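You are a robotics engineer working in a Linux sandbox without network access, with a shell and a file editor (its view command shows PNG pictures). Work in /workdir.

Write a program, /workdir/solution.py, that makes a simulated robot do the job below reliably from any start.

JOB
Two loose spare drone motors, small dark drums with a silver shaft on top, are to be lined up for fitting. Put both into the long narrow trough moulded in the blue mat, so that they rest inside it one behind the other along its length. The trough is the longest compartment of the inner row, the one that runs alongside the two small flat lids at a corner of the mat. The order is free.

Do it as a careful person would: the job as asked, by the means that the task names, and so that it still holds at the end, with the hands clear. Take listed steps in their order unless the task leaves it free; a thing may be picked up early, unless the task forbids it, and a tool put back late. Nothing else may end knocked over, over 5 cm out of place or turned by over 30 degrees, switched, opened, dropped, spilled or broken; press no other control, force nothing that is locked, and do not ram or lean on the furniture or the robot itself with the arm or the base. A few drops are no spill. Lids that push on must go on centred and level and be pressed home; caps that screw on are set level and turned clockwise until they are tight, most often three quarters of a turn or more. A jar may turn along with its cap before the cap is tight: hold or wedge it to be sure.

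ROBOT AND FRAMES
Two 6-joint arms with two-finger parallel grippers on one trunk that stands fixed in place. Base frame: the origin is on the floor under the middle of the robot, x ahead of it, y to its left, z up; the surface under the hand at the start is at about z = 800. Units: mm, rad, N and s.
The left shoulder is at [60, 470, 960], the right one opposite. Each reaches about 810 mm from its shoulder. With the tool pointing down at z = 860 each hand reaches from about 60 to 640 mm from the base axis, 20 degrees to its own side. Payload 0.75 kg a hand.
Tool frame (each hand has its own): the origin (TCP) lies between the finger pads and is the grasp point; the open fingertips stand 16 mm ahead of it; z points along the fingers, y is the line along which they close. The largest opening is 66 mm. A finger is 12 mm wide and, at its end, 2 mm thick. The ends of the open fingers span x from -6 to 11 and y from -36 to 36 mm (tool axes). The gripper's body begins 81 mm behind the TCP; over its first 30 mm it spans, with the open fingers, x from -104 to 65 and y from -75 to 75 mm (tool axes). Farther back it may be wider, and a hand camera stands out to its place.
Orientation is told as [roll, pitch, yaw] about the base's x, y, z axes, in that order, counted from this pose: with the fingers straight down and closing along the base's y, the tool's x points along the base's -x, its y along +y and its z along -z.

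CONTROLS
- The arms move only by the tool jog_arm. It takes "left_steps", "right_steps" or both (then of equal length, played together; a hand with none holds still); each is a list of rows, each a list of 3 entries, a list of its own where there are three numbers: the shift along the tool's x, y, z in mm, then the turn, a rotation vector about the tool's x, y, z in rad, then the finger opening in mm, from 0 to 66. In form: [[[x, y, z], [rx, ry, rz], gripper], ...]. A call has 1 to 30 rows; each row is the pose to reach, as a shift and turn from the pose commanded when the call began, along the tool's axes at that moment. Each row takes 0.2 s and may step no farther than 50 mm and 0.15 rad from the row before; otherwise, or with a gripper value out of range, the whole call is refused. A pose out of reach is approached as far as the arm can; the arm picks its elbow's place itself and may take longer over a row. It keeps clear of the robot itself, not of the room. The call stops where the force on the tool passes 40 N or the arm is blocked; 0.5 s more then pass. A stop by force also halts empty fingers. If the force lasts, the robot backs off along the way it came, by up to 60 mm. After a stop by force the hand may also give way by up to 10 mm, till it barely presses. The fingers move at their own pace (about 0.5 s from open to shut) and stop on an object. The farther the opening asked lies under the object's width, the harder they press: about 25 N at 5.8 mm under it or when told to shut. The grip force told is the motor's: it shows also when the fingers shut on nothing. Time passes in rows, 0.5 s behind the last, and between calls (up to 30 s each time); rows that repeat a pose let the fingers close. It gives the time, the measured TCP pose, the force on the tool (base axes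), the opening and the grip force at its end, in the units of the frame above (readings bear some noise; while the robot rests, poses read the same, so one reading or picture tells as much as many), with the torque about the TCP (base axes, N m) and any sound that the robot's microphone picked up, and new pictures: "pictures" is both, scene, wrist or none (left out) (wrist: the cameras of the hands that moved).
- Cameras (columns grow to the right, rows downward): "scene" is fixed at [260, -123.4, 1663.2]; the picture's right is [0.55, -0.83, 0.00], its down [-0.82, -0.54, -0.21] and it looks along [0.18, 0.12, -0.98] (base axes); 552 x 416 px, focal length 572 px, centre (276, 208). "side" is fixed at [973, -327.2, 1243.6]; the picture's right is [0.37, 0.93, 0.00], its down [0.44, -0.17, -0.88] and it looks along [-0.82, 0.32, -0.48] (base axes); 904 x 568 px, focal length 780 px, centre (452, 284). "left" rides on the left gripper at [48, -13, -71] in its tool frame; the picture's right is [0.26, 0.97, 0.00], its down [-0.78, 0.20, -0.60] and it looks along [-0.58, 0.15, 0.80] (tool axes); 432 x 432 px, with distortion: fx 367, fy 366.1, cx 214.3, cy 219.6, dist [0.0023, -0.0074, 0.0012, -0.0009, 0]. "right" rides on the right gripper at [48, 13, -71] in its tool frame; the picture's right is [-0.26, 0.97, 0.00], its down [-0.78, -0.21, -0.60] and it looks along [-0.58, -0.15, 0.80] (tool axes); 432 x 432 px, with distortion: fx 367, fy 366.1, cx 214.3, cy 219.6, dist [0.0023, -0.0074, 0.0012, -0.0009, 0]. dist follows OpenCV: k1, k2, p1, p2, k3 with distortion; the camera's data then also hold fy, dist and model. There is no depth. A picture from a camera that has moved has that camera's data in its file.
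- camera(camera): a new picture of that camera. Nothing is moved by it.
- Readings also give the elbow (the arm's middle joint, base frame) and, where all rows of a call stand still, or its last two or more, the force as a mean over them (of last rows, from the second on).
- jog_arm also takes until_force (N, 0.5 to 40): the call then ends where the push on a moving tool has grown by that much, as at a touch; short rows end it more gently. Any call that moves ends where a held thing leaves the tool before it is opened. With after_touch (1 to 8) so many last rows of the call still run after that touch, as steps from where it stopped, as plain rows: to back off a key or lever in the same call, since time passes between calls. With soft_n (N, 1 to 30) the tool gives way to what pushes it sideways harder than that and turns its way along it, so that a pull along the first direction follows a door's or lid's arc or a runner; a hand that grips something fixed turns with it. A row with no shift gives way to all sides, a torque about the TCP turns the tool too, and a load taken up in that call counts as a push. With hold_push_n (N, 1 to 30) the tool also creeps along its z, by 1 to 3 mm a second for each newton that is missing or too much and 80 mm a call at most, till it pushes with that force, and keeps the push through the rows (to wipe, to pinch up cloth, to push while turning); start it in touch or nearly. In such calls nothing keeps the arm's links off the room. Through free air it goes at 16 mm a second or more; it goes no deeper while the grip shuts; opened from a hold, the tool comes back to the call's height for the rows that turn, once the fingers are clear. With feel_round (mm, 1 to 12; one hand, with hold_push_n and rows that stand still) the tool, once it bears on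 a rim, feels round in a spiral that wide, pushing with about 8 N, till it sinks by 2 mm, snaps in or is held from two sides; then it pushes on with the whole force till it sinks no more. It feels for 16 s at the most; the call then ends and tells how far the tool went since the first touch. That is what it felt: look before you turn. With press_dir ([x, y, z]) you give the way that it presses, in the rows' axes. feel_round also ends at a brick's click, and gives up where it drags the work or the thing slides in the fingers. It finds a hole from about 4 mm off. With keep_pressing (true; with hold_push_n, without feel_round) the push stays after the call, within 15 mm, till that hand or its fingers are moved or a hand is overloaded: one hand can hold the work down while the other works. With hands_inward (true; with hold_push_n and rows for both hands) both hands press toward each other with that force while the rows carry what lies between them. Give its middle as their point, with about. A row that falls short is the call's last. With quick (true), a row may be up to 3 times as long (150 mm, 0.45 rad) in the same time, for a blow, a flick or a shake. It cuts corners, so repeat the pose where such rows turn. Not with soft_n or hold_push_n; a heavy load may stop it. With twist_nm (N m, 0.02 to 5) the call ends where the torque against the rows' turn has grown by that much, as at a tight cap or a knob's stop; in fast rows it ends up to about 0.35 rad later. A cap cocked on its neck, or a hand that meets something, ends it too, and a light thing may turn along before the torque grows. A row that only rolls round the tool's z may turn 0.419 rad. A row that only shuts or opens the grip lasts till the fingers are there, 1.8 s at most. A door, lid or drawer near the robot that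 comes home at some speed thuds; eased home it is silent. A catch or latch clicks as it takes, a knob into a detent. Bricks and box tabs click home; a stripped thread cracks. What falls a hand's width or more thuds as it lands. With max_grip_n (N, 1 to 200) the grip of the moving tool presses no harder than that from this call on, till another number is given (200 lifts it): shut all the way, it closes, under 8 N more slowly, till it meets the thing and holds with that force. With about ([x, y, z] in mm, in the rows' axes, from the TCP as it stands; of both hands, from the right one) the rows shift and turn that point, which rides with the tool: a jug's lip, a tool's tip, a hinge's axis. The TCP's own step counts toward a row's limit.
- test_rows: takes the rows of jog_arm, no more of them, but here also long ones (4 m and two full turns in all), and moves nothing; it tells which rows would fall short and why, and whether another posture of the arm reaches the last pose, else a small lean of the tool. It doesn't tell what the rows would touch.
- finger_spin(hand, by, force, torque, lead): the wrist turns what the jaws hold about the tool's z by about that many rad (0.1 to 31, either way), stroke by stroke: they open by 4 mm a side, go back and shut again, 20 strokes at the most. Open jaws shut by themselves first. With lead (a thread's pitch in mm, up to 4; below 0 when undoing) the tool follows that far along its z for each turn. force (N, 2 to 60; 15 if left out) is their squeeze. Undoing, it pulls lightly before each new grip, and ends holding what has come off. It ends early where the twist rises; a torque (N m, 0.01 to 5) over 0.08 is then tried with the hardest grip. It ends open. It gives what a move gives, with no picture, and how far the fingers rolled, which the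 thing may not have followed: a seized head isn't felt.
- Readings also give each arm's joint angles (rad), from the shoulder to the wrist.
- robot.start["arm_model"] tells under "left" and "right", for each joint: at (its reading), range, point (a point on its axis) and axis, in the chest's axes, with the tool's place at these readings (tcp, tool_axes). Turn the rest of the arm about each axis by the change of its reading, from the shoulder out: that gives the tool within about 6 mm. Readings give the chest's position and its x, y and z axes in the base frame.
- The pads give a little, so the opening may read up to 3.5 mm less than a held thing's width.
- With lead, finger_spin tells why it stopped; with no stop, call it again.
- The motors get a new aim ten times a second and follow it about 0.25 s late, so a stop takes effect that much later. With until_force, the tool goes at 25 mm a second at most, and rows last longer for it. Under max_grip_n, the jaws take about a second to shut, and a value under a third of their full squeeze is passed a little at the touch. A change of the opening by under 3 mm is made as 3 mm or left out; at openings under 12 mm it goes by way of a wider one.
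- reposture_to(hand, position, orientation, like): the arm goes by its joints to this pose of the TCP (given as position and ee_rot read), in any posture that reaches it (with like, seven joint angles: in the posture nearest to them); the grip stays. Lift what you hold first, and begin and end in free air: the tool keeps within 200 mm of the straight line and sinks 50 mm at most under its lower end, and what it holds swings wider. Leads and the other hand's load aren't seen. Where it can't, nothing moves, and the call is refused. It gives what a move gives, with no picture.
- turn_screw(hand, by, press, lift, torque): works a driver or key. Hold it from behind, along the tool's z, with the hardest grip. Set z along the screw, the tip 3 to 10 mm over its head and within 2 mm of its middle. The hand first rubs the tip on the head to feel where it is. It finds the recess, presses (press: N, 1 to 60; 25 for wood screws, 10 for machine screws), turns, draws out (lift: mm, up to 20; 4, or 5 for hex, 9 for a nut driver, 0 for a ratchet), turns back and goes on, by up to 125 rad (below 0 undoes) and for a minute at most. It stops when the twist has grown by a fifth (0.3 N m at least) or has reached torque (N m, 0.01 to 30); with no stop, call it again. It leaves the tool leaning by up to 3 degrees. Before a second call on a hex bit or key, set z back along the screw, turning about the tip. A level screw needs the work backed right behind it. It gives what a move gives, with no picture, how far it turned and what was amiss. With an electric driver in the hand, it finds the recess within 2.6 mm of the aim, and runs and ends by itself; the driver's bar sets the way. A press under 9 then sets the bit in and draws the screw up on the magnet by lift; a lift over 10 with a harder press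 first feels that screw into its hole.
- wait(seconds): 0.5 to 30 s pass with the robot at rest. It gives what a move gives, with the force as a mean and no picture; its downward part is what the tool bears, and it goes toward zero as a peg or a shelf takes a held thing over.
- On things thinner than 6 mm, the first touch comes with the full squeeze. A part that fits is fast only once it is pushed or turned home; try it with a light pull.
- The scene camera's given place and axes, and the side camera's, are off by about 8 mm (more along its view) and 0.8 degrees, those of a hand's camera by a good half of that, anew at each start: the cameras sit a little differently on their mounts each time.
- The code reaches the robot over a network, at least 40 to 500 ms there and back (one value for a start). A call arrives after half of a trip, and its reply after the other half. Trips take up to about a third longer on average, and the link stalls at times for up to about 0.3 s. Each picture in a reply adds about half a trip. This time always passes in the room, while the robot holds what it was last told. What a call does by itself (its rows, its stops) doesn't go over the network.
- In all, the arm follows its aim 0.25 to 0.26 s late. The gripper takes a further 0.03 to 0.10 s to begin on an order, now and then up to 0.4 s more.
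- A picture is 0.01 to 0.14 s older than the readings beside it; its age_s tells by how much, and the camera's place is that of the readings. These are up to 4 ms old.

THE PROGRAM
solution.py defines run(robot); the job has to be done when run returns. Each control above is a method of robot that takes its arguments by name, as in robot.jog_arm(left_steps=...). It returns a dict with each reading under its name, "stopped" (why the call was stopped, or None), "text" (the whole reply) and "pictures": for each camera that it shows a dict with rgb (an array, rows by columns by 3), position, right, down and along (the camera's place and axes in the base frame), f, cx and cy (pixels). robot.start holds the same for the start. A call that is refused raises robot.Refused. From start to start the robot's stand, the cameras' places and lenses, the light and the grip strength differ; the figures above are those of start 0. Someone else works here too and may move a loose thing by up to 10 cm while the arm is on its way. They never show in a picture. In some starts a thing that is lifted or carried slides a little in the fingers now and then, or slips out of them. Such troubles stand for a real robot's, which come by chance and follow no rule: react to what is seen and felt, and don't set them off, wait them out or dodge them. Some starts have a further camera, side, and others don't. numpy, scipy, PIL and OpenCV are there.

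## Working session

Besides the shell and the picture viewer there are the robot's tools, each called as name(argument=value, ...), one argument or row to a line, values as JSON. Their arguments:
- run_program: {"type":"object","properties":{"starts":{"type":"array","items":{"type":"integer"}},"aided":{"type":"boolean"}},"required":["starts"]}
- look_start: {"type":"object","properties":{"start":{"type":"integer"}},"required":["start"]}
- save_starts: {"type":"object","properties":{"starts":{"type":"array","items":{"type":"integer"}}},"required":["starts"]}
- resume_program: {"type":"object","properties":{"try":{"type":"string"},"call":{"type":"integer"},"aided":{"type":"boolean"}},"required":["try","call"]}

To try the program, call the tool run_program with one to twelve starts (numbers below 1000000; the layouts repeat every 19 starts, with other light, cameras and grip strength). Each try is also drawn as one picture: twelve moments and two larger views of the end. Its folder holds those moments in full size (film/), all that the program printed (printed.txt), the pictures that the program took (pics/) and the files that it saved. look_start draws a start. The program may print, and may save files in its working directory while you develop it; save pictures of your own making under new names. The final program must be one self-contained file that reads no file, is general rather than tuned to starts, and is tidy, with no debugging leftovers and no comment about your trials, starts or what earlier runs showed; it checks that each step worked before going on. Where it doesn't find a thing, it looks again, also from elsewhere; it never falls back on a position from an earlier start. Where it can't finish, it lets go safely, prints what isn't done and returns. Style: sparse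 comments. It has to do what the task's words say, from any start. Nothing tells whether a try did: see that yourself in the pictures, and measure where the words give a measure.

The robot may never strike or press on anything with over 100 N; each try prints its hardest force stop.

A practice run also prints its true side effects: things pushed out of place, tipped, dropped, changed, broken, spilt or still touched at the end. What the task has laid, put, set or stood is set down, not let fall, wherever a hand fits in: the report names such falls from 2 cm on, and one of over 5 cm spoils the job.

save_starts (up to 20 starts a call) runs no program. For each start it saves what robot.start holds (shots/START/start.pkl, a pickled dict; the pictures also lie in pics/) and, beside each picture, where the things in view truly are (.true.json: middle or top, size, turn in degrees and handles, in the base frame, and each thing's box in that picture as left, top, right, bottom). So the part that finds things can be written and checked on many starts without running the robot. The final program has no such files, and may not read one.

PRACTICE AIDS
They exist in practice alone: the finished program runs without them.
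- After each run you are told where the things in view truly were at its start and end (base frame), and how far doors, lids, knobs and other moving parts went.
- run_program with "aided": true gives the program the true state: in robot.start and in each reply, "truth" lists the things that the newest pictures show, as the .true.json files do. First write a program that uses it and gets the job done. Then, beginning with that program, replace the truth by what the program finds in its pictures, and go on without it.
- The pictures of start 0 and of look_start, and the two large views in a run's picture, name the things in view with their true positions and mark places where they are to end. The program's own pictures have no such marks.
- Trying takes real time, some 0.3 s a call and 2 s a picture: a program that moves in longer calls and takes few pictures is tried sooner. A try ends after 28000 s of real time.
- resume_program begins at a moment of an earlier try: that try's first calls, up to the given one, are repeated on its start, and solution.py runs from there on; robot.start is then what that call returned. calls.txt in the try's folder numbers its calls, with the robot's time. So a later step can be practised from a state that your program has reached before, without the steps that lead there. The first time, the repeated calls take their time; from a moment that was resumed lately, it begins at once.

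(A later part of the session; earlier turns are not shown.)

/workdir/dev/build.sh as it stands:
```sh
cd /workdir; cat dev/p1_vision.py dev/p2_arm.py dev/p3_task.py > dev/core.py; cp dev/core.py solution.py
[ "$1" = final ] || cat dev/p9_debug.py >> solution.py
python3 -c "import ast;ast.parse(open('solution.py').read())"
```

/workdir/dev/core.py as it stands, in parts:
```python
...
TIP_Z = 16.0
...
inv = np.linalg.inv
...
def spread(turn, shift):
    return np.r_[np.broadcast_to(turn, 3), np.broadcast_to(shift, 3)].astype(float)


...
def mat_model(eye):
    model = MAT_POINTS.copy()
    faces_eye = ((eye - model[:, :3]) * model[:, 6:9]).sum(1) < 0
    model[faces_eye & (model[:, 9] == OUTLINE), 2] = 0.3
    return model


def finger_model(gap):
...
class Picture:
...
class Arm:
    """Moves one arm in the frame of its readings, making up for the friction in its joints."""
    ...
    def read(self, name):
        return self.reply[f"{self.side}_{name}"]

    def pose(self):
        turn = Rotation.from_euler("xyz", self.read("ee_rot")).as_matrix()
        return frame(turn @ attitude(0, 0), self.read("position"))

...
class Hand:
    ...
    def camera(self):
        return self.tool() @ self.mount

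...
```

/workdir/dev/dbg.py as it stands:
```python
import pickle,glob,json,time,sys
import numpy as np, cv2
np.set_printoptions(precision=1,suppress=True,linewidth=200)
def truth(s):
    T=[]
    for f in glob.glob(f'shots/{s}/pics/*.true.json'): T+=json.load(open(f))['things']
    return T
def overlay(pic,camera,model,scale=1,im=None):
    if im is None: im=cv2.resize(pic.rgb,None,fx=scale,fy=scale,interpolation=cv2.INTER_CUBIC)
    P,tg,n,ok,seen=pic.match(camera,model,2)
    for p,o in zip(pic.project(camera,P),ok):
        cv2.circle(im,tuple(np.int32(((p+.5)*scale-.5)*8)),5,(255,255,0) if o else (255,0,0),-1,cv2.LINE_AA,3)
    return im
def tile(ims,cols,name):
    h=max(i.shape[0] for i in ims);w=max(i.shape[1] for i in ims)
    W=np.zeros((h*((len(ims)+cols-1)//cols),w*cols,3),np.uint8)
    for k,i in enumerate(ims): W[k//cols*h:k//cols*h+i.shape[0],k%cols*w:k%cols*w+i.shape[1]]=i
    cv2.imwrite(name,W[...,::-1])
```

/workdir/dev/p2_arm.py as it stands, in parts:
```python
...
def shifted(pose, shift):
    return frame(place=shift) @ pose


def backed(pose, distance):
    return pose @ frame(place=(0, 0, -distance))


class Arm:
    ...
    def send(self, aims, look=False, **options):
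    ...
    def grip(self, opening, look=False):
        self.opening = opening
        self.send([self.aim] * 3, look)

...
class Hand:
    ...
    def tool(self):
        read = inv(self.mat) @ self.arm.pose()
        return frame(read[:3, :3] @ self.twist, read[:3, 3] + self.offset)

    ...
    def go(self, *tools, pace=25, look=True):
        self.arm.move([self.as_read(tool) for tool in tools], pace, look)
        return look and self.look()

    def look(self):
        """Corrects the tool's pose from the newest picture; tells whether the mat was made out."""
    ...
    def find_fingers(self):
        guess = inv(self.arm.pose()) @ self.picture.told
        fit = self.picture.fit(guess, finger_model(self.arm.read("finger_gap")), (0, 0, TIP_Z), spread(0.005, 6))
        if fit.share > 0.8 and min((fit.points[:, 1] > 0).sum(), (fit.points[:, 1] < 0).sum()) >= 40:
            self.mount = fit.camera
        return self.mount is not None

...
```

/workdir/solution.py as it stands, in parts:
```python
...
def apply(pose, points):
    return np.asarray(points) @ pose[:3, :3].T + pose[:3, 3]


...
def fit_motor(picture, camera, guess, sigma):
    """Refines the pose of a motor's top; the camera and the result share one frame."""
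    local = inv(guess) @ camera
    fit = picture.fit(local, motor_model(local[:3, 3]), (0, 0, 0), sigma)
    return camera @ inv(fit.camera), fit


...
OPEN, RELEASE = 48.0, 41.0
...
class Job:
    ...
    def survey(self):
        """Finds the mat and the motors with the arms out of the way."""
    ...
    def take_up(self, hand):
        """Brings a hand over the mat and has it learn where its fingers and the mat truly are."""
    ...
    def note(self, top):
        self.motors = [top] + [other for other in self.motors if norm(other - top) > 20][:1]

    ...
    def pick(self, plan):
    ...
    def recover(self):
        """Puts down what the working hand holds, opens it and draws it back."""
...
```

```bash
cd /workdir; python3 - <<'E'
import pickle,sys
sys.path.insert(0,'dev')
from dbg import *
from core import *
ims=[]
for s,calls in ((0,(4,5)),(1,(4,5)),(2,(4,5))):
    L,K=pickle.load(open(f'runs/003_start{s}/log.pkl','rb'))
    class R: start=L[0][2]
    for c in calls:
        arm=Arm(R,'right'); arm.reply=L[c][2]
        pic=Picture(arm.reply['pictures']['right'])
        guess=inv(arm.pose())@pic.told
        m=finger_model(arm.read('finger_gap'))
        fit=pic.fit(guess,m,(0,0,TIP_Z),spread(0.005,6))
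        print(s,c,fit.count,fit.share,(fit.points[:,1]>0).sum(),(fit.points[:,1]<0).sum(),fit.camera[:3,3],guess[:3,3])
        ims.append(overlay(pic,fit.camera,m,1.5))
tile(ims,3,'m0.png')
E
```

```text
0 4 89 0.9270833333333334 34 55 [ 41.8   8.6 -64.5] [ 47.8  14.1 -70.9]
0 5 96 0.8888888888888888 41 55 [ 41.7   8.6 -64.5] [ 47.6  13.8 -71.1]
1 4 70 0.8433734939759037 20 50 [ 45.3  16.1 -72.7] [ 49.9  12.6 -71.5]
1 5 83 0.8556701030927835 34 49 [ 45.3  15.8 -72.9] [ 49.3  12.5 -71.7]
2 4 73 0.9358974358974359 27 46 [ 48.8  10.4 -77.9] [ 46.7  11.9 -71. ]
2 5 83 0.9120879120879121 37 46 [ 48.9  10.4 -77.9] [ 47.2  11.5 -71.1]
```

View /workdir/m0.png

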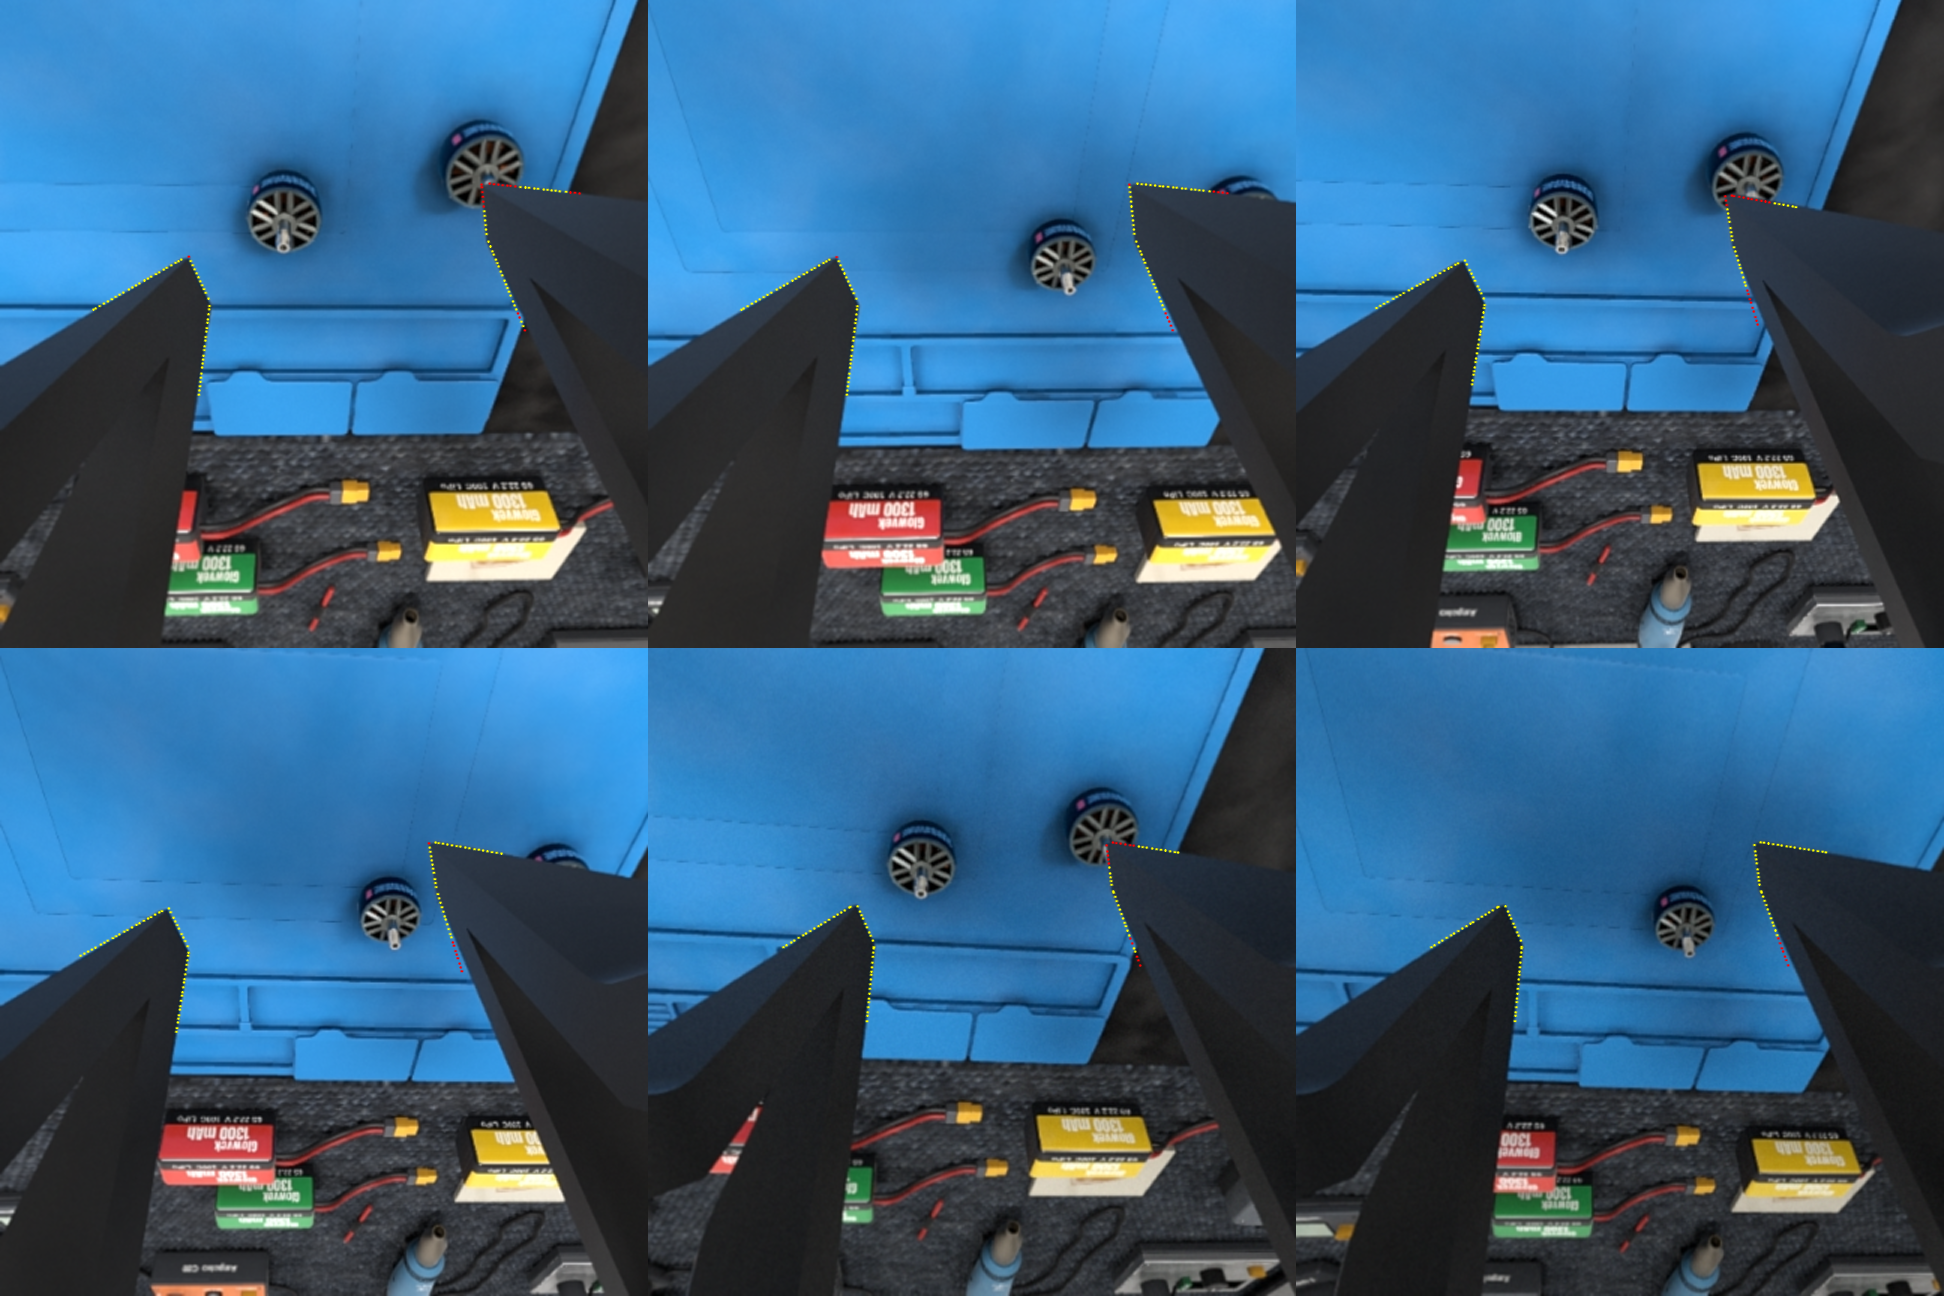

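```bash
cd /workdir; sed -i 's/(fit.points\[:, 1\] < 0).sum()) >= 40/(fit.points[:, 1] < 0).sum()) >= 25/' dev/p2_arm.py
cat > dev/x1.py <<'E'

def _run(robot):
    global TIP_HEIGHT
    job = Job(robot)
    job.survey()
    job.take_up(job.plan(job.motors).hand)
    for tip, force in ((9.5, 200), (6, 200), (9.5, 8), (4, 200), (6, 8)):
      for attempt in range(3):
        try:
            TIP_HEIGHT = tip
            plan = job.plan(job.motors[:1])
            hand = plan.hand
            hand.arm.send([hand.arm.aim], max_grip_n=force)
            held = job.pick(plan)
            hand.arm.grip(0, look=True); hand.look()
            def show(tag):
                t, f = fit_motor(hand.picture, hand.camera(), hand.tool() @ held, spread((.1, .1, 1e-3), 6))
                print('EXP', tip, force, tag, 'tip', apply(hand.tool(), (0, 0, 16)).round(1), 'top', t[:3, 3].round(1), np.degrees(t[:2, 2]).round(1), f.count, round(f.share, 2), 'in tool', (inv(hand.tool()) @ t)[:3, 3].round(1), 'gap', hand.arm.read('finger_gap'), hand.arm.read('grip_force'))
                return t
            t = show('shut')
            base = hand.tool()
            for dz in (7, 12):
                hand.go(shifted(base, (0, 0, dz)), pace=4)
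                t = show(dz)
                if t[2, 3] < 20 and hand.tool()[2, 3] - base[2, 3] > 4: break
            hand.go(shifted(hand.tool(), (0, 0, min(0, 17 - t[2, 3]))), pace=4)
            t = show('down')
            hand.arm.grip(OPEN)
            hand.go(backed(hand.tool(), 60), pace=12)
            job.note(np.r_[t[:2, 3], 18.3])
            break
        except Trouble as e:
            print('trouble', e); job.recover()
            job.survey(); job.take_up(job.plan(job.motors[:1]).hand)
E
sh dev/build.sh; cat dev/x1.py >> solution.py
```

```text
(no output)
```

run_program(
  starts=[0,1],
)

```text
start 0: the program ran to its end; ended at 284 s after 111 calls; force stops 0; side effects: none; picture: runs/004_start0/film.png
truly, at the start (base frame, mm): spare motor middle [440.0, -40.0, 804.0], turned -90.0 degrees; long mat tray top [536.0, -92.0, 802.0], turned -90.0 degrees; spare motor middle [460.0, -110.0, 804.0], turned -90.0 degrees; spare motor's bell middle [440.0, -40.0, 813.0], turned to -0.0 degrees (shut 0.0, open 360.0); silicone work mat middle [447.0, -225.0, 803.0], turned -90.0 degrees; spare motor's bell middle [460.0, -110.0, 813.0], turned to -0.0 degrees (shut 0.0, open 360.0); outer screw box lid middle [579.0, -39.0, 807.0], turned to -0.0 degrees (shut 0.0, open 150.0); inner screw box lid middle [579.0, -115.0, 807.0], turned to -0.0 degrees (shut 0.0, open 150.0); battery pack middle [660.0, -200.0, 824.0], turned -90.0 degrees; battery pack middle [665.0, 10.0, 824.0], turned -90.0 degrees; black wire of the yellow pack middle [668.0, 85.0, 817.0]; plug of the yellow pack middle [665.0, 137.0, 809.0], turned 0.0 degrees; red wire of the yellow pack middle [677.0, 85.0, 817.0]; black wire of the red pack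 middle [663.0, -125.0, 817.0]; red wire of the red pack middle [672.0, -125.0, 817.0]; circuit board middle [650.0, -360.0, 806.0], turned -82.0 degrees
truly, at the end (base frame, mm): spare motor middle [441.0, -39.0, 804.0], turned -90.0 degrees; long mat tray top [537.0, -92.0, 802.0], turned -90.0 degrees; spare motor middle [382.0, -127.0, 804.0], turned -82.0 degrees; spare motor's bell middle [382.0, -127.0, 813.0], turned to -2.6 degrees (shut 0.0, open 360.0); spare motor's bell middle [441.0, -39.0, 813.0], turned to 35.9 degrees (shut 0.0, open 360.0); silicone work mat middle [448.0, -225.0, 803.0], turned -90.0 degrees; inner screw box lid middle [579.0, -115.0, 807.0], turned to -0.0 degrees (shut 0.0, open 150.0); outer screw box lid middle [579.0, -39.0, 807.0], turned to -0.0 degrees (shut 0.0, open 150.0); black wire of the red pack middle [663.0, -125.0, 817.0]; plug of the red pack middle [660.0, -73.0, 809.0], turned 0.0 degrees; red wire of the red pack middle [672.0, -125.0, 817.0]; battery pack middle [660.0, -200.0, 824.0], turned -90.0 degrees; battery pack middle [665.0, 10.0, 824.0], turned -90.0 degrees; black wire of the yellow pack middle [668.0, 85.0, 817.0]; red wire of the yellow pack middle [677.0, 85.0, 817.0]; battery pack middle [740.0, -170.0, 824.0], turned -90.0 degrees
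truly, parts that move: spare motor's bell turns from 0 (shut) to 360 (open) degrees: -0 at the start, -0 to 12.1 on the way, 12.1 at the end; spare motor's bell turns from 0 (shut) to 360 (open) degrees: -0 at the start, -0 to -0 on the way, -0 at the end; outer screw box lid turns from 0 (shut) to 150 (open) degrees: -0 at the start, -0 to -0 on the way, -0 at the end; inner screw box lid turns from 0 (shut) to 150 (open) degrees: -0 at the start, -0 to -0 on the way, -0 at the end; brass insert slides from 0 (shut) to 5 (open) mm: 0 at the start, 0 to 0 on the way, 0 at the end; throttle stick turns from -25 (shut) to 25 (open) degrees: -25 at the start, -25 to -25 on the way, -25 at the end; spare motor's bell turns from 0 (shut) to 360 (open) degrees: 0 at the start, 0 to 1.2 on the way, 1.2 at the end; spare motor's bell turns from 0 (shut) to 360 (open) degrees: 2.2 at the start, 2.2 to 4 on the way, 4 at the end
s [0.4 0.4 2.5] F [11.1, 5.7, 3.4] gap 48.4 0.0
motors at [[-8.0, 186.0], [-66.0, 98.0]]
   #91 t228.2 right by [ 97.6 271.6 -70.5] miss [-1.  -1.4 -0.3] F [-12.4, -14.1, -4.8] gap 48.4 0.2
      look True offset [  1.   10.4 -15.1] twist [2.4 1.9 3.2] tool [-49.5 127.7 136.6]
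   #93 t231.8 right by [ 16.2  46.4 -31. ] miss [-0.4 -0.9 -0.3] F [-11.0, -14.4, 0.2] gap 48.4 0.1
      look True offset [  4.3   6.5 -16.7] twist [2.8 1.7 3.2] tool [-30.3 169.7 104. ]
trouble the motor isn't where it was
   #94 t236.4 right by [-112.9 -316.5   99.3] miss [0.  1.4 2.2] F [11.2, 7.0, 2.7] gap 48.4 0.0
motors at [[-8.0, 186.0], [-66.0, 98.0]]
   #96 t241.9 right by [ 98.3 270.4 -70.5] miss [ 0.6 -0.6  0.6] F [-10.9, -14.8, -4.1] gap 48.4 0.1
      look True offset [  0.6  10.3 -15. ] twist [2.3 1.8 3.1] tool [-48.  128.2 137.3]
   #98 t245.5 right by [ 14.7  45.8 -29.6] miss [-0.3 -0.2 -0.2] F [-10.4, -14.7, -1.0] gap 48.4 0.1
      look True offset [  4.    6.3 -16.7] twist [2.7 1.7 3.2] tool [-30.1 170.3 106. ]
trouble the motor isn't where it was
   #99 t250.0 right by [-113.4 -317.3   97.3] miss [-0.9 -0.1  0.6] F [10.3, 6.5, 1.5] gap 48.4 0.0
motors at [[-8.0, 186.0], [-66.0, 98.0]]
   #101 t255.7 right by [ 99.4 272.1 -68.9] miss [-1.4 -3.6 -0.8] F [-10.9, -14.3, -4.3] gap 48.4 0.0
      look True offset [  1.1  10.3 -14.8] twist [2.3 1.9 3.2] tool [-49.4 125.4 136.1]
   #103 t259.4 right by [ 16.   48.8 -28.4] miss [ 1.3  1.3 -0.3] F [-10.5, -13.9, 0.6] gap 48.4 0.1
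      look True offset [  4.2   6.2 -16.6] twist [2.8 1.7 3.2] tool [-28.8 171.8 105.8]
trouble the motor isn't where it was
   #104 t263.9 right by [-114.5 -318.9   97.6] miss [-0.7  1.1  0.3] F [10.1, 6.4, 2.0] gap 48.4 0.1
motors at [[-8.0, 186.0], [-66.0, 98.0]]
   #106 t269.5 right by [ 99.1 271.  -68.7] miss [-0.7 -2.  -0. ] F [-11.2, -13.9, -4.0] gap 48.4 0.1
      look True offset [  0.8  10.3 -14.7] twist [2.4 1.9 3.2] tool [-49.  127.1 136.9]
   #108 t273.1 right by [ 15.6  47.  -29.2] miss [-0.1  0.2 -0.6] F [-10.4, -14.2, 0.0] gap 48.4 0.1
      look True offset [  4.3   6.2 -16.7] twist [2.7 1.8 3.2] tool [-29.8 170.6 105.3]
trouble the motor isn't where it was
   #109 t277.8 right by [-113.4 -317.7   98. ] miss [0.1 1.7 0.7] F [10.5, 5.4, 2.5] gap 48.4 0.0
motors at [[-8.0, 186.0], [-66.0, 98.0]]
   #111 t283.5 right by [ 98.2 270.4 -69. ] miss [ 0.9 -0.4 -0.3] F [-11.0, -14.4, -4.5] gap 48.4 0.1
      look True offset [  0.8  10.3 -14.5] twist [2.3 1.9 3.1] tool [-47.6 128.7 136.9]

start 1: the program ran to its end; ended at 362 s after 154 calls; force stops 0; side effects: none; picture: runs/004_start1/film.png
truly, at the start (base frame, mm): spare motor middle [440.0, 10.0, 804.0], turned -90.0 degrees; long mat tray top [536.0, -42.0, 802.0], turned -90.0 degrees; spare motor middle [460.0, -60.0, 804.0], turned -90.0 degrees; spare motor's bell middle [440.0, 10.0, 813.0], turned to -0.0 degrees (shut 0.0, open 360.0); spare motor's bell middle [460.0, -60.0, 813.0], turned to -0.0 degrees (shut 0.0, open 360.0); silicone work mat middle [447.0, -175.0, 803.0], turned -90.0 degrees; outer screw box lid middle [579.0, 11.0, 807.0], turned to -0.0 degrees (shut 0.0, open 150.0); inner screw box lid middle [579.0, -65.0, 807.0], turned to -0.0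 degrees (shut 0.0, open 150.0); black wire of the yellow pack middle [668.0, 135.0, 817.0]; battery pack middle [665.0, 60.0, 824.0], turned -90.0 degrees; plug of the yellow pack middle [665.0, 187.0, 809.0], turned 0.0 degrees; red wire of the yellow pack middle [677.0, 135.0, 817.0]; plug of the red pack middle [660.0, -23.0, 809.0], turned 0.0 degrees; pitch stick middle [714.0, 236.0, 863.0], turned to 0.0 degrees (shut -25.0, open 25.0); battery pack middle [660.0, -150.0, 824.0], turned -90.0 degrees; pitch gimbal middle [714.0, 236.0, 839.0], turned to -0.0 degrees (shut -25.0, open 25.0)
truly, at the end (base frame, mm): spare motor middle [440.0, 10.0, 804.0], turned -90.0 degrees; long mat tray top [537.0, -42.0, 802.0], turned -90.0 degrees; spare motor middle [494.0, 5.0, 804.0], turned -82.0 degrees; spare motor's bell middle [440.0, 10.0, 813.0], turned to -0.0 degrees (shut 0.0, open 360.0); spare motor's bell middle [494.0, 5.0, 813.0], turned to 8.8 degrees (shut 0.0, open 360.0); silicone work mat middle [448.0, -175.0, 803.0], turned -90.0 degrees; inner screw box lid middle [579.0, -65.0, 807.0], turned to -0.0 degrees (shut 0.0, open 150.0); outer screw box lid middle [579.0, 11.0, 807.0], turned to -0.0 degrees (shut 0.0, open 150.0); black wire of the red pack middle [663.0, -75.0, 817.0]; plug of the red pack middle [660.0, -23.0, 809.0], turned 0.0 degrees; red wire of the red pack middle [672.0, -75.0, 817.0]; battery pack middle [660.0, -150.0, 824.0], turned -90.0 degrees; battery pack middle [665.0, 60.0, 824.0], turned -90.0 degrees; black wire of the yellow pack middle [668.0, 135.0, 817.0]; red wire of the yellow pack middle [677.0, 135.0, 817.0]; black wire of the green pack middle [743.0, -45.0, 817.0]
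truly, parts that move: spare motor's bell turns from 0 (shut) to 360 (open) degrees: -0 at the start, -0 to -0 on the way, -0 at the end; spare motor's bell turns from 0 (shut) to 360 (open) degrees: -0 at the start, -0 to -0 on the way, -0 at the end; outer screw box lid turns from 0 (shut) to 150 (open) degrees: -0 at the start, -0 to -0 on the way, -0 at the end; inner screw box lid turns from 0 (shut) to 150 (open) degrees: -0 at the start, -0 to -0 on the way, -0 at the end; pitch stick turns from -25 (shut) to 25 (open) degrees: 0 at the start, 0 to 0 on the way, 0 at the end; pitch gimbal turns from -25 (shut) to 25 (open) degrees: -0 at the start, -0 to -0 on the way, -0 at the end; throttle stick turns from -25 (shut) to 25 (open) degrees: -25 at the start, -25 to -25 on the way, -25 at the end; spare motor's bell turns from 0 (shut) to 360 (open) degrees: 0 at the start, 0 to 0 on the way, 0 at the end
 170.3 105.6]
pick 90 [ -6.  186.2  17.1] [ 22.1  14.6 -85.5]
   #140 t324.9 right by [ 10.1   9.1 -39.3] miss [-0.8 -0.7 -1.4] F [-12.5, -16.6, 1.8] gap 48.4 0.1
      look True offset [-11.9   0.8  -5.1] twist [ 2.1 -0.5  2.6] tool [-21.4 178.5  65.8]
pick 48 [ -5.7 186.7  16.5] [ 12.6   6.9 -46.2]
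   #141 t327.5 right by [  9.1   5.3 -32.7] miss [1.  0.9 0.4] F [-13.5, -18.2, 2.5] gap 48.4 0.1
      look True offset [-8.2  2.  -8.2] twist [ 2.4 -1.   2.6] tool [ -7.6 186.   30.4]
pick 14 [ -3.4 188.1  15. ] [  1.2   0.8 -12.3]
   #142 t329.6 right by [  1.2   0.8 -12.3] miss [1.4 1.4 0.3] F [-11.3, -16.0, 1.2] gap 48.4 0.0
      look True offset [ -4.9   3.3 -10. ] twist [ 2.7 -1.2  2.8] tool [ -1.7 189.5  16.6]
pick 0 [ -0.8 189.6  13.8] [-2.1 -1.2  0.3]
   #143 t331.5 right by [-2.1 -1.2  0.3] miss [ 0.  -1.1 -3.3] F [11.8, 17.6, -3.2] gap 48.4 0.1
      look True offset [ -3.9   3.9 -10.3] twist [ 2.9 -1.4  3. ] tool [ -2.8 187.8  13.3]
pick 0 [ -0.2 190.1  13.3] [-0.4  0.9  3.1]
   #144 t333.5 right by [-0.4  0.9  3.1] miss [-0.3 -1.5 -4.2] F [15.6, 22.1, -2.4] gap 48.4 0.1
      look True offset [ -3.7   3.9 -10.5] twist [ 2.8 -1.3  3.1] tool [ -3.3 187.2  12. ]
pick 0 [  0.3 190.1  13.1] [0.6 1.6 4.2]
   #145 t335.4 right by [0.6 1.6 4.2] miss [-1.7 -0.8 -3.4] F [4.3, 6.0, -7.3] gap 48.4 0.0
      look True offset [ -3.7   3.7 -10.7] twist [ 2.9 -1.4  3.3] tool [ -4.4 187.7  12.6]
pick 0 [  0.  190.3  13.2] [1.4 1.2 3.7]
trouble the fingers won't settle round the motor
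   #146 t338.4 right by [-14.7  -6.4  57.8] miss [-0.8 -0.4 -0.8] F [7.2, 10.2, -6.0] gap 48.4 0.1
   #147 t342.9 right by [-120.3 -372.9  139.7] miss [-0.2 -0.9  7.7] F [11.3, 5.7, 2.5] gap 48.4 0.0
motors at [[-6.0, 183.0], [48.0, 179.0]]
   #149 t348.3 right by [ 95.1 318.1 -82. ] miss [-2.2 -0.5 -0.1] F [-11.8, -16.2, -4.1] gap 48.4 0.1
      look True offset [-10.3   5.8 -12.4] twist [ 2.7 -1.3  3. ] tool [-53.7 126.7 133.2]
   #151 t351.5 right by [ 22.3  44.2 -25.8] miss [-0.6 -0.4 -0. ] F [-8.7, -14.1, 1.0] gap 48.4 0.0
      look True offset [ -9.1   4.8 -14.2] twist [ 3.  -1.4  2.7] tool [-30.6 170.  106.1]
trouble the motor isn't where it was
   #152 t356.2 right by [-114.9 -361.    99.7] miss [-0.5  0.5  2.1] F [11.5, 5.6, 1.0] gap 48.4 0.1
motors at [[-6.0, 183.0], [48.0, 180.0]]
   #154 t361.7 right by [100.8 315.5 -72.9] miss [-0.3 -1.   0.5] F [-12.6, -17.0, -4.1] gap 48.4 0.1
      look True offset [-11.1   7.1 -13.1] twist [ 2.9 -1.4  3.1] tool [-47.2 126.3 136.6]
```

```bash
cd /workdir; grep -h "EXP\|trouble\|Error" runs/004_start0/printed.txt;echo; grep -h "EXP\|trouble\|Error" runs/004_start1/printed.txt
```

```text
trouble the motor isn't where it was
EXP 9.5 200 shut tip [-65.9  94.9  10.1] top [-67.5  93.8  17.5] [-1.  -1.4] 71 0.93 in tool [-0.3 -0.3  8.3] gap 26.4 25.4
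EXP 9.5 200 7 tip [-65.4  95.5  16.8] top [-67.3  94.5  16.9] [-1.4 -0.5] 74 0.99 in tool [ 2.  -0.2 15.3] gap 26.4 24.6
EXP 9.5 200 down tip [-65.1  95.8  17.8] top [-67.3  94.7  16.8] [-1.7  0.1] 76 0.96 in tool [ 2.7 -0.2 16.3] gap 26.4 25.1
EXP 6 200 shut tip [-64.5  99.    9.1] top [-66.1  97.9  17. ] [-1.4 -0.7] 70 0.93 in tool [-0.4 -0.3  7.9] gap 26.4 24.9
EXP 6 200 7 tip [-64.6  99.   15.6] top [-65.9  98.2  16.7] [-1.5 -0.1] 71 0.97 in tool [ 1.2 -0.2 14.5] gap 26.4 24.9
EXP 6 200 down tip [-63.8  99.5  16.5] top [-65.5  98.6  16.7] [-1.4  0.1] 73 0.97 in tool [ 1.8 -0.1 15.2] gap 26.4 24.6
EXP 9.5 8 shut tip [-64.2 100.    9.7] top [-66.1  98.9  17. ] [-1.7 -0.4] 71 0.95 in tool [ 0.  -0.3  8.4] gap 27.0 6.3
EXP 9.5 8 7 tip [-63.4 100.   17.3] top [-65.7  98.8  16.8] [-1.6  0. ] 76 0.96 in tool [ 2.6 -0.2 15.7] gap 26.7 7.5
trouble the right arm was stopped: stopped in row 3 (right hand): the held thing left the tool; the commanded pose is now the measured one
EXP 9.5 8 shut tip [ -0.1 189.2   3.3] top [  1.8 189.8  11.9] [-2.8 -0.2] 67 0.86 in tool [-4.2 -0.2  8.3] gap 27.3 7.4
EXP 9.5 8 7 tip [ -0.5 189.2   4.4] top [  1.6 190.   11.5] [-3.1  0.2] 69 0.87 in tool [-4.1 -0.2  9.7] gap 27.3 7.5
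trouble the right arm was stopped: stopped in row 5 (right hand): the held thing left the tool; the commanded pose is now the measured one
EXP 9.5 8 shut tip [  3.5 189.4   0.6] top [  2.4 188.8  12.1] [-3.  -0.1] 69 0.87 in tool [-1.9 -0.2  4.6] gap 26.7 7.2
EXP 9.5 8 7 tip [  4.2 189.4   3.7] top [  2.4 188.4  11.8] [-3.  -0.2] 72 0.94 in tool [-0.2 -0.3  7.7] gap 26.7 7.0
EXP 9.5 8 12 tip [  4.3 189.8  10.6] top [  2.6 188.9  10.9] [-3.   0.7] 76 0.97 in tool [ 1.8 -0.2 15.1] gap 26.7 6.7
EXP 9.5 8 down tip [  5.3 190.5  11.4] top [  3.2 189.3  10.2] [-3.4  0.8] 78 0.96 in tool [ 2.6 -0.2 16.5] gap 26.7 7.2
trouble the motor isn't where it was
trouble the motor isn't where it was
trouble the motor isn't where it was
trouble the motor isn't where it was
trouble the motor isn't where it was
trouble the motor isn't where it was

trouble the motor isn't where it was
trouble the fingers won't settle round the motor
trouble the fingers won't settle round the motor
trouble the fingers won't settle round the motor
EXP 6 200 shut tip [ 38.8 177.7   5.4] top [ 38.8 177.4  15.8] [-2.4 -0.4] 59 0.86 in tool [-3.2 -0.3  6.2] gap 26.0 31.1
EXP 6 200 7 tip [ 40.6 179.2   8.6] top [ 39.8 178.7  14.7] [-3.3  1.4] 59 0.88 in tool [-1.  -0.1 10. ] gap 26.0 31.0
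trouble the right arm was stopped: stopped in row 5 (right hand): the held thing left the tool; the commanded pose is now the measured one
EXP 6 200 shut tip [ 45.7 186.6   5.8] top [ 44.  184.9  14.7] [-1.3 -1. ] 65 0.92 in tool [-0.5 -0.3  6.9] gap 26.0 30.6
EXP 6 200 7 tip [ 45.1 186.4   7.7] top [ 43.3 184.6  14.3] [-2.4 -0.8] 64 0.91 in tool [ 0.3 -0.2  9. ] gap 26.4 30.9
EXP 6 200 12 tip [ 46.9 188.5  18.6] top [ 45.4 186.8  12.7] [-2.2  0.1] 50 0.88 in tool [ 3.9 -0.3 20.9] gap 3.1 30.5
EXP 6 200 down tip [ 47.4 189.   18.8] top [ 46.1 187.3  13.1] [4.  2.9] 32 0.58 in tool [ 3.8 -0.4 20.8] gap 3.1 30.7
EXP 9.5 8 shut tip [ 48.7 185.8   3.1] top [ 47.4 185.1  13.1] [-3.1 -0.3] 64 0.88 in tool [-2.  -0.1  6.2] gap 26.7 6.6
EXP 9.5 8 7 tip [ 48.6 185.7   6.5] top [ 47.5 185.1  12.7] [-3.2  0.1] 64 0.89 in tool [-0.9 -0.1  9.7] gap 27.0 6.3
trouble the right arm was stopped: stopped in row 5 (right hand): the held thing left the tool; the commanded pose is now the measured one
EXP 9.5 8 shut tip [ 48.2 183.4   5.2] top [ 47.4 182.6  15.3] [-1.9 -0.6] 65 0.89 in tool [-2.1 -0.1  6.1] gap 27.0 6.1
EXP 9.5 8 7 tip [ 47.9 183.4   8.9] top [ 47.3 182.8  14.9] [-2.5 -0. ] 67 0.93 in tool [-1.  -0.1 10.1] gap 27.0 5.3
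EXP 9.5 8 12 tip [ 47.5 183.3  13.3] top [ 47.4 183.1  14.4] [-2.8  0.4] 64 0.93 in tool [-0.1 -0.1 14.8] gap 27.0 5.6
EXP 9.5 8 down tip [ 47.8 183.5  13.8] top [ 47.5 183.2  14.4] [-2.6  0.8] 65 0.94 in tool [ 0.3 -0.1 15.3] gap 26.7 4.6
EXP 4 200 shut tip [ 51.3 183.3  -0.1] top [ 50.9 183.   13.6] [-3.4  0. ] 63 0.83 in tool [-4.2 -0.2  3. ] gap 26.4 30.9
EXP 4 200 7 tip [ 50.6 181.9   1.7] top [ 50.1 181.7  15.6] [-3.1  0.5] 63 0.83 in tool [-4.1 -0.1  2.8] gap 26.4 31.3
EXP 4 200 12 tip [ 52.2 184.3  13.4] top [ 51.5 183.9  27.3] [-3.8  0. ] 61 0.81 in tool [-4.1 -0.1  2.8] gap 26.4 31.2
EXP 4 200 down tip [ 51.3 183.    1.5] top [ 50.8 182.7  15.2] [-3.4  0.2] 63 0.83 in tool [-4.1 -0.2  2.9] gap 26.4 31.1
EXP 6 8 shut tip [ 45.4 180.3   7. ] top [ 47.2 181.5  15.6] [-2.1 -0.4] 60 0.85 in tool [-4.9 -0.2  8.7] gap 26.7 7.7
EXP 6 8 7 tip [ 45.8 181.   14.8] top [ 47.  181.9  15.3] [-2.3  0.5] 62 0.9 in tool [-1.6 -0.1 16.1] gap 26.7 7.7
trouble the right arm was stopped: stopped in row 1 (right hand): the held thing left the tool; the commanded pose is now the measured one
trouble the fingers won't settle round the motor
trouble the motor isn't where it was
```

```bash
cd /workdir; grep  "look\|motors at" runs/004_start0/printed.txt | head -70 | cut -c1-130; python3 - <<'E'
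import pickle,sys
sys.path.insert(0,'dev')
from dbg import *
from core import *
L,K=pickle.load(open('runs/004_start0/log.pkl','rb'))
print([k['call'] for k in K])
ims=[]
for k in [K[0],K[-1],K[-2],K[35],K[37],K[38]]:
    pic=Picture(L[k['call']][2]['pictures']['right'])
    im=overlay(pic,k['camera'],mat_model(k['camera'][:3,3]),1.5); cv2.putText(im,str(k['call']),(5,25),0,0.8,(255,255,0),2)
    ims.append(im)
tile(ims,3,'m0.png')
E
```

```text
motors at [[12.0, 115.0], [-8.0, 185.0]]
      look True offset [-1.5  0.3 -2.7] twist [0.7 3.4 2.4] tool [-45.2 126.7 135.6]
      look True offset [-0.2 -0.9 -4.6] twist [0.6 3.2 3.1] tool [-11.8 105.6 105.2]
      look True offset [ 0.4 -1.2 -5. ] twist [0.8 3.  3.2] tool [  0.2 110.   73.5]
      look True offset [ 1.1 -1.2 -5.7] twist [1.1 2.9 3.3] tool [  8.2 113.   38.1]
motors at [[-70.0, 93.0], [-8.0, 185.0]]
      look True offset [-0.8  0.8 -4.1] twist [0.8 3.2 2.6] tool [-46.6 126.  136.7]
      look True offset [ 0.1 -1.3 -4.5] twist [1.3 3.2 3.3] tool [-94.2  79.8 110.3]
      look True offset [ 1.4 -1.6 -4.6] twist [1.5 3.1 3.5] tool [-85.3  84.8  70. ]
      look True offset [ 2.4 -1.9 -4.9] twist [1.6 2.9 3.5] tool [-73.7  89.9  38.3]
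      look False offset [ 2.4 -1.9 -4.9] twist [1.6 2.9 3.5] tool [-71.8  92.4  25.7]
      look True offset [ 3.1 -2.  -5.3] twist [1.8 2.9 3.8] tool [-70.1  93.   25.4]
      look True offset [ 3.1 -1.5 -5.9] twist [1.9 2.8 3.9] tool [-69.6  93.6  32.2]
      look True offset [ 3.2 -1.4 -6. ] twist [1.9 2.8 3.8] tool [-69.3  94.   33.2]
      look True offset [ 1.7 -0.7 -5.7] twist [1.4 3.1 3.4] tool [-85.7  89.6  96.5]
      look True offset [ 1.3 -1.1 -5.3] twist [1.2 3.2 3.2] tool [-94.2  83.2 107.5]
      look True offset [ 1.7 -1.9 -5.1] twist [1.5 3.  3.3] tool [-82.3  88.8  68.3]
      look True offset [ 2.4 -2.4 -5.1] twist [1.6 2.8 3.5] tool [-71.5  89.6  33.9]
      look False offset [ 2.4 -2.4 -5.1] twist [1.6 2.8 3.5] tool [-69.6  91.7  21. ]
      look True offset [ 3.  -2.9 -5.5] twist [1.7 2.9 3.6] tool [-69.7  94.2  21.9]
      look True offset [ 3.6 -2.3 -5.9] twist [1.8 2.8 3.6] tool [-68.7  97.1  24.4]
      look True offset [ 3.9 -1.9 -6.2] twist [1.8 2.8 3.6] tool [-68.8  97.1  31. ]
      look True offset [ 4.5 -1.4 -6.3] twist [1.8 2.9 3.7] tool [-67.9  97.6  31.8]
      look True offset [ 1.9 -1.  -5.7] twist [1.3 3.1 3.3] tool [-87.2  91.3  89. ]
      look True offset [ 1.  -0.8 -5.5] twist [1.2 3.1 3.2] tool [-91.9  87.3 111.7]
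      look True offset [ 1.9 -1.6 -5. ] twist [1.5 2.9 3.4] tool [-81.9  90.2  69.4]
      look True offset [ 2.2 -2.2 -4.8] twist [1.6 3.  3.5] tool [-74.2  93.8  37.7]
      look True offset [ 2.8 -2.4 -4.9] twist [1.7 2.9 3.6] tool [-69.8  96.9  25.4]
      look True offset [ 3.3 -2.  -5.6] twist [1.8 2.9 3.7] tool [-68.4  98.2  25. ]
      look True offset [ 3.6 -1.5 -6. ] twist [1.8 2.9 3.6] tool [-67.6  98.2  32.6]
motors at [[-8.0, 185.0], [-66.0, 98.0]]
      look True offset [-0.7  1.4 -4.6] twist [0.9 3.1 2.8] tool [-49.1 125.6 132. ]
      look True offset [ 0.9 -0.9 -6.1] twist [1.2 3.2 2.9] tool [-32.  171.7 106.6]
      look True offset [ 3.4  0.1 -8.7] twist [1.7 2.7 3. ] tool [-20.8 181.3  67.1]
      look True offset [  6.7   1.6 -10.3] twist [2.1 2.2 3.6] tool [ -6.6 185.4  34.7]
      look True offset [  8.6   2.5 -10.8] twist [2.2 2.1 3.8] tool [ -2.  189.2  20.4]
      look True offset [  8.8   2.8 -11. ] twist [2.3 2.1 3.9] tool [ -2.9 187.6  19.5]
      look True offset [  8.8   3.1 -11.1] twist [2.5 2.  3.9] tool [ -4.1 187.5  18.7]
      look True offset [  8.9   3.6 -11.4] twist [2.4 2.1 3.8] tool [ -4.4 187.6  19.8]
motors at [[-8.0, 185.0], [-66.0, 98.0]]
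      look True offset [  1.2   7.7 -12.2] twist [1.9 2.3 3. ] tool [-53.6 128.2 135.5]
      look True offset [  2.4   3.3 -12. ] twist [2.2 2.4 3.2] tool [-32.  170.6 110. ]
      look True offset [  5.9   3.5 -13. ] twist [2.3 1.9 3.3] tool [-17.7 181.9  68.8]
      look True offset [  8.8   3.7 -12.7] twist [2.4 1.8 3.7] tool [ -4.9 186.1  34.6]
      look True offset [  9.7   3.3 -11.6] twist [2.4 1.9 3.8] tool [  0.5 189.8  19.4]
      look True offset [  9.2   3.1 -11.1] twist [2.2 2.  3.9] tool [ -3.3 187.7  15.9]
      look True offset [  9.4   3.1 -11.4] twist [2.3 1.9 3.9] tool [  1.3 190.9  18.9]
      look True offset [  9.    3.1 -10.9] twist [2.4 2.  3.9] tool [ -0.1 188.8  16.9]
      look True offset [  8.5   3.1 -10.7] twist [2.5 2.1 3.8] tool [ -0.5 187.8  16. ]
      look True offset [  8.3   3.  -11. ] twist [2.4 2.  3.8] tool [  0.2 187.8  19.1]
      look True offset [  8.3   3.5 -11.9] twist [2.7 1.9 3.8] tool [  0.2 188.3  26. ]
      look True offset [  8.8   3.6 -12.3] twist [2.8 2.  3.7] tool [  1.2 188.9  26.8]
      look True offset [  6.    4.7 -16.2] twist [2.7 1.7 3.2] tool [-17.8 184.3  80. ]
      look True offset [  4.9   5.7 -17.8] twist [2.6 1.5 3.1] tool [-25.6 179.3 104.3]
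motors at [[-8.0, 186.0], [-66.0, 98.0]]
      look True offset [  1.3  10.4 -15.6] twist [2.3 1.9 3.1] tool [-49.3 129.5 136. ]
      look True offset [  4.6   6.3 -17. ] twist [2.8 1.7 3.2] tool [-30.3 170.3 104.2]
motors at [[-8.0, 186.0], [-66.0, 98.0]]
      look True offset [  1.   10.4 -15.1] twist [2.4 1.9 3.2] tool [-49.5 127.7 136.6]
      look True offset [  4.3   6.5 -16.7] twist [2.8 1.7 3.2] tool [-30.3 169.7 104. ]
motors at [[-8.0, 186.0], [-66.0, 98.0]]
      look True offset [  0.6  10.3 -15. ] twist [2.3 1.8 3.1] tool [-48.  128.2 137.3]
      look True offset [  4.    6.3 -16.7] twist [2.7 1.7 3.2] tool [-30.1 170.3 106. ]
motors at [[-8.0, 186.0], [-66.0, 98.0]]
      look True offset [  1.1  10.3 -14.8] twist [2.3 1.9 3.2] tool [-49.4 125.4 136.1]
      look True offset [  4.2   6.2 -16.6] twist [2.8 1.7 3.2] tool [-28.8 171.8 105.8]
motors at [[-8.0, 186.0], [-66.0, 98.0]]
      look True offset [  0.8  10.3 -14.7] twist [2.4 1.9 3.2] tool [-49.  127.1 136.9]
      look True offset [  4.3   6.2 -16.7] twist [2.7 1.8 3.2] tool [-29.8 170.6 105.3]
motors at [[-8.0, 186.0], [-66.0, 98.0]]
[4, 6, 7, 8, 12, 14, 15, 16, 17, 19, 20, 21, 23, 25, 26, 27, 28, 29, 31, 32, 33, 35, 37, 38, 39, 40, 42, 43, 50, 52, 53, 54, 55, 56, 58, 59, 66, 68, 69, 70, 71, 72, 73, 74, 76, 77, 78, 79, 81, 83, 86, 88, 91, 93, 96, 98, 101, 103, 106, 108, 111]
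```

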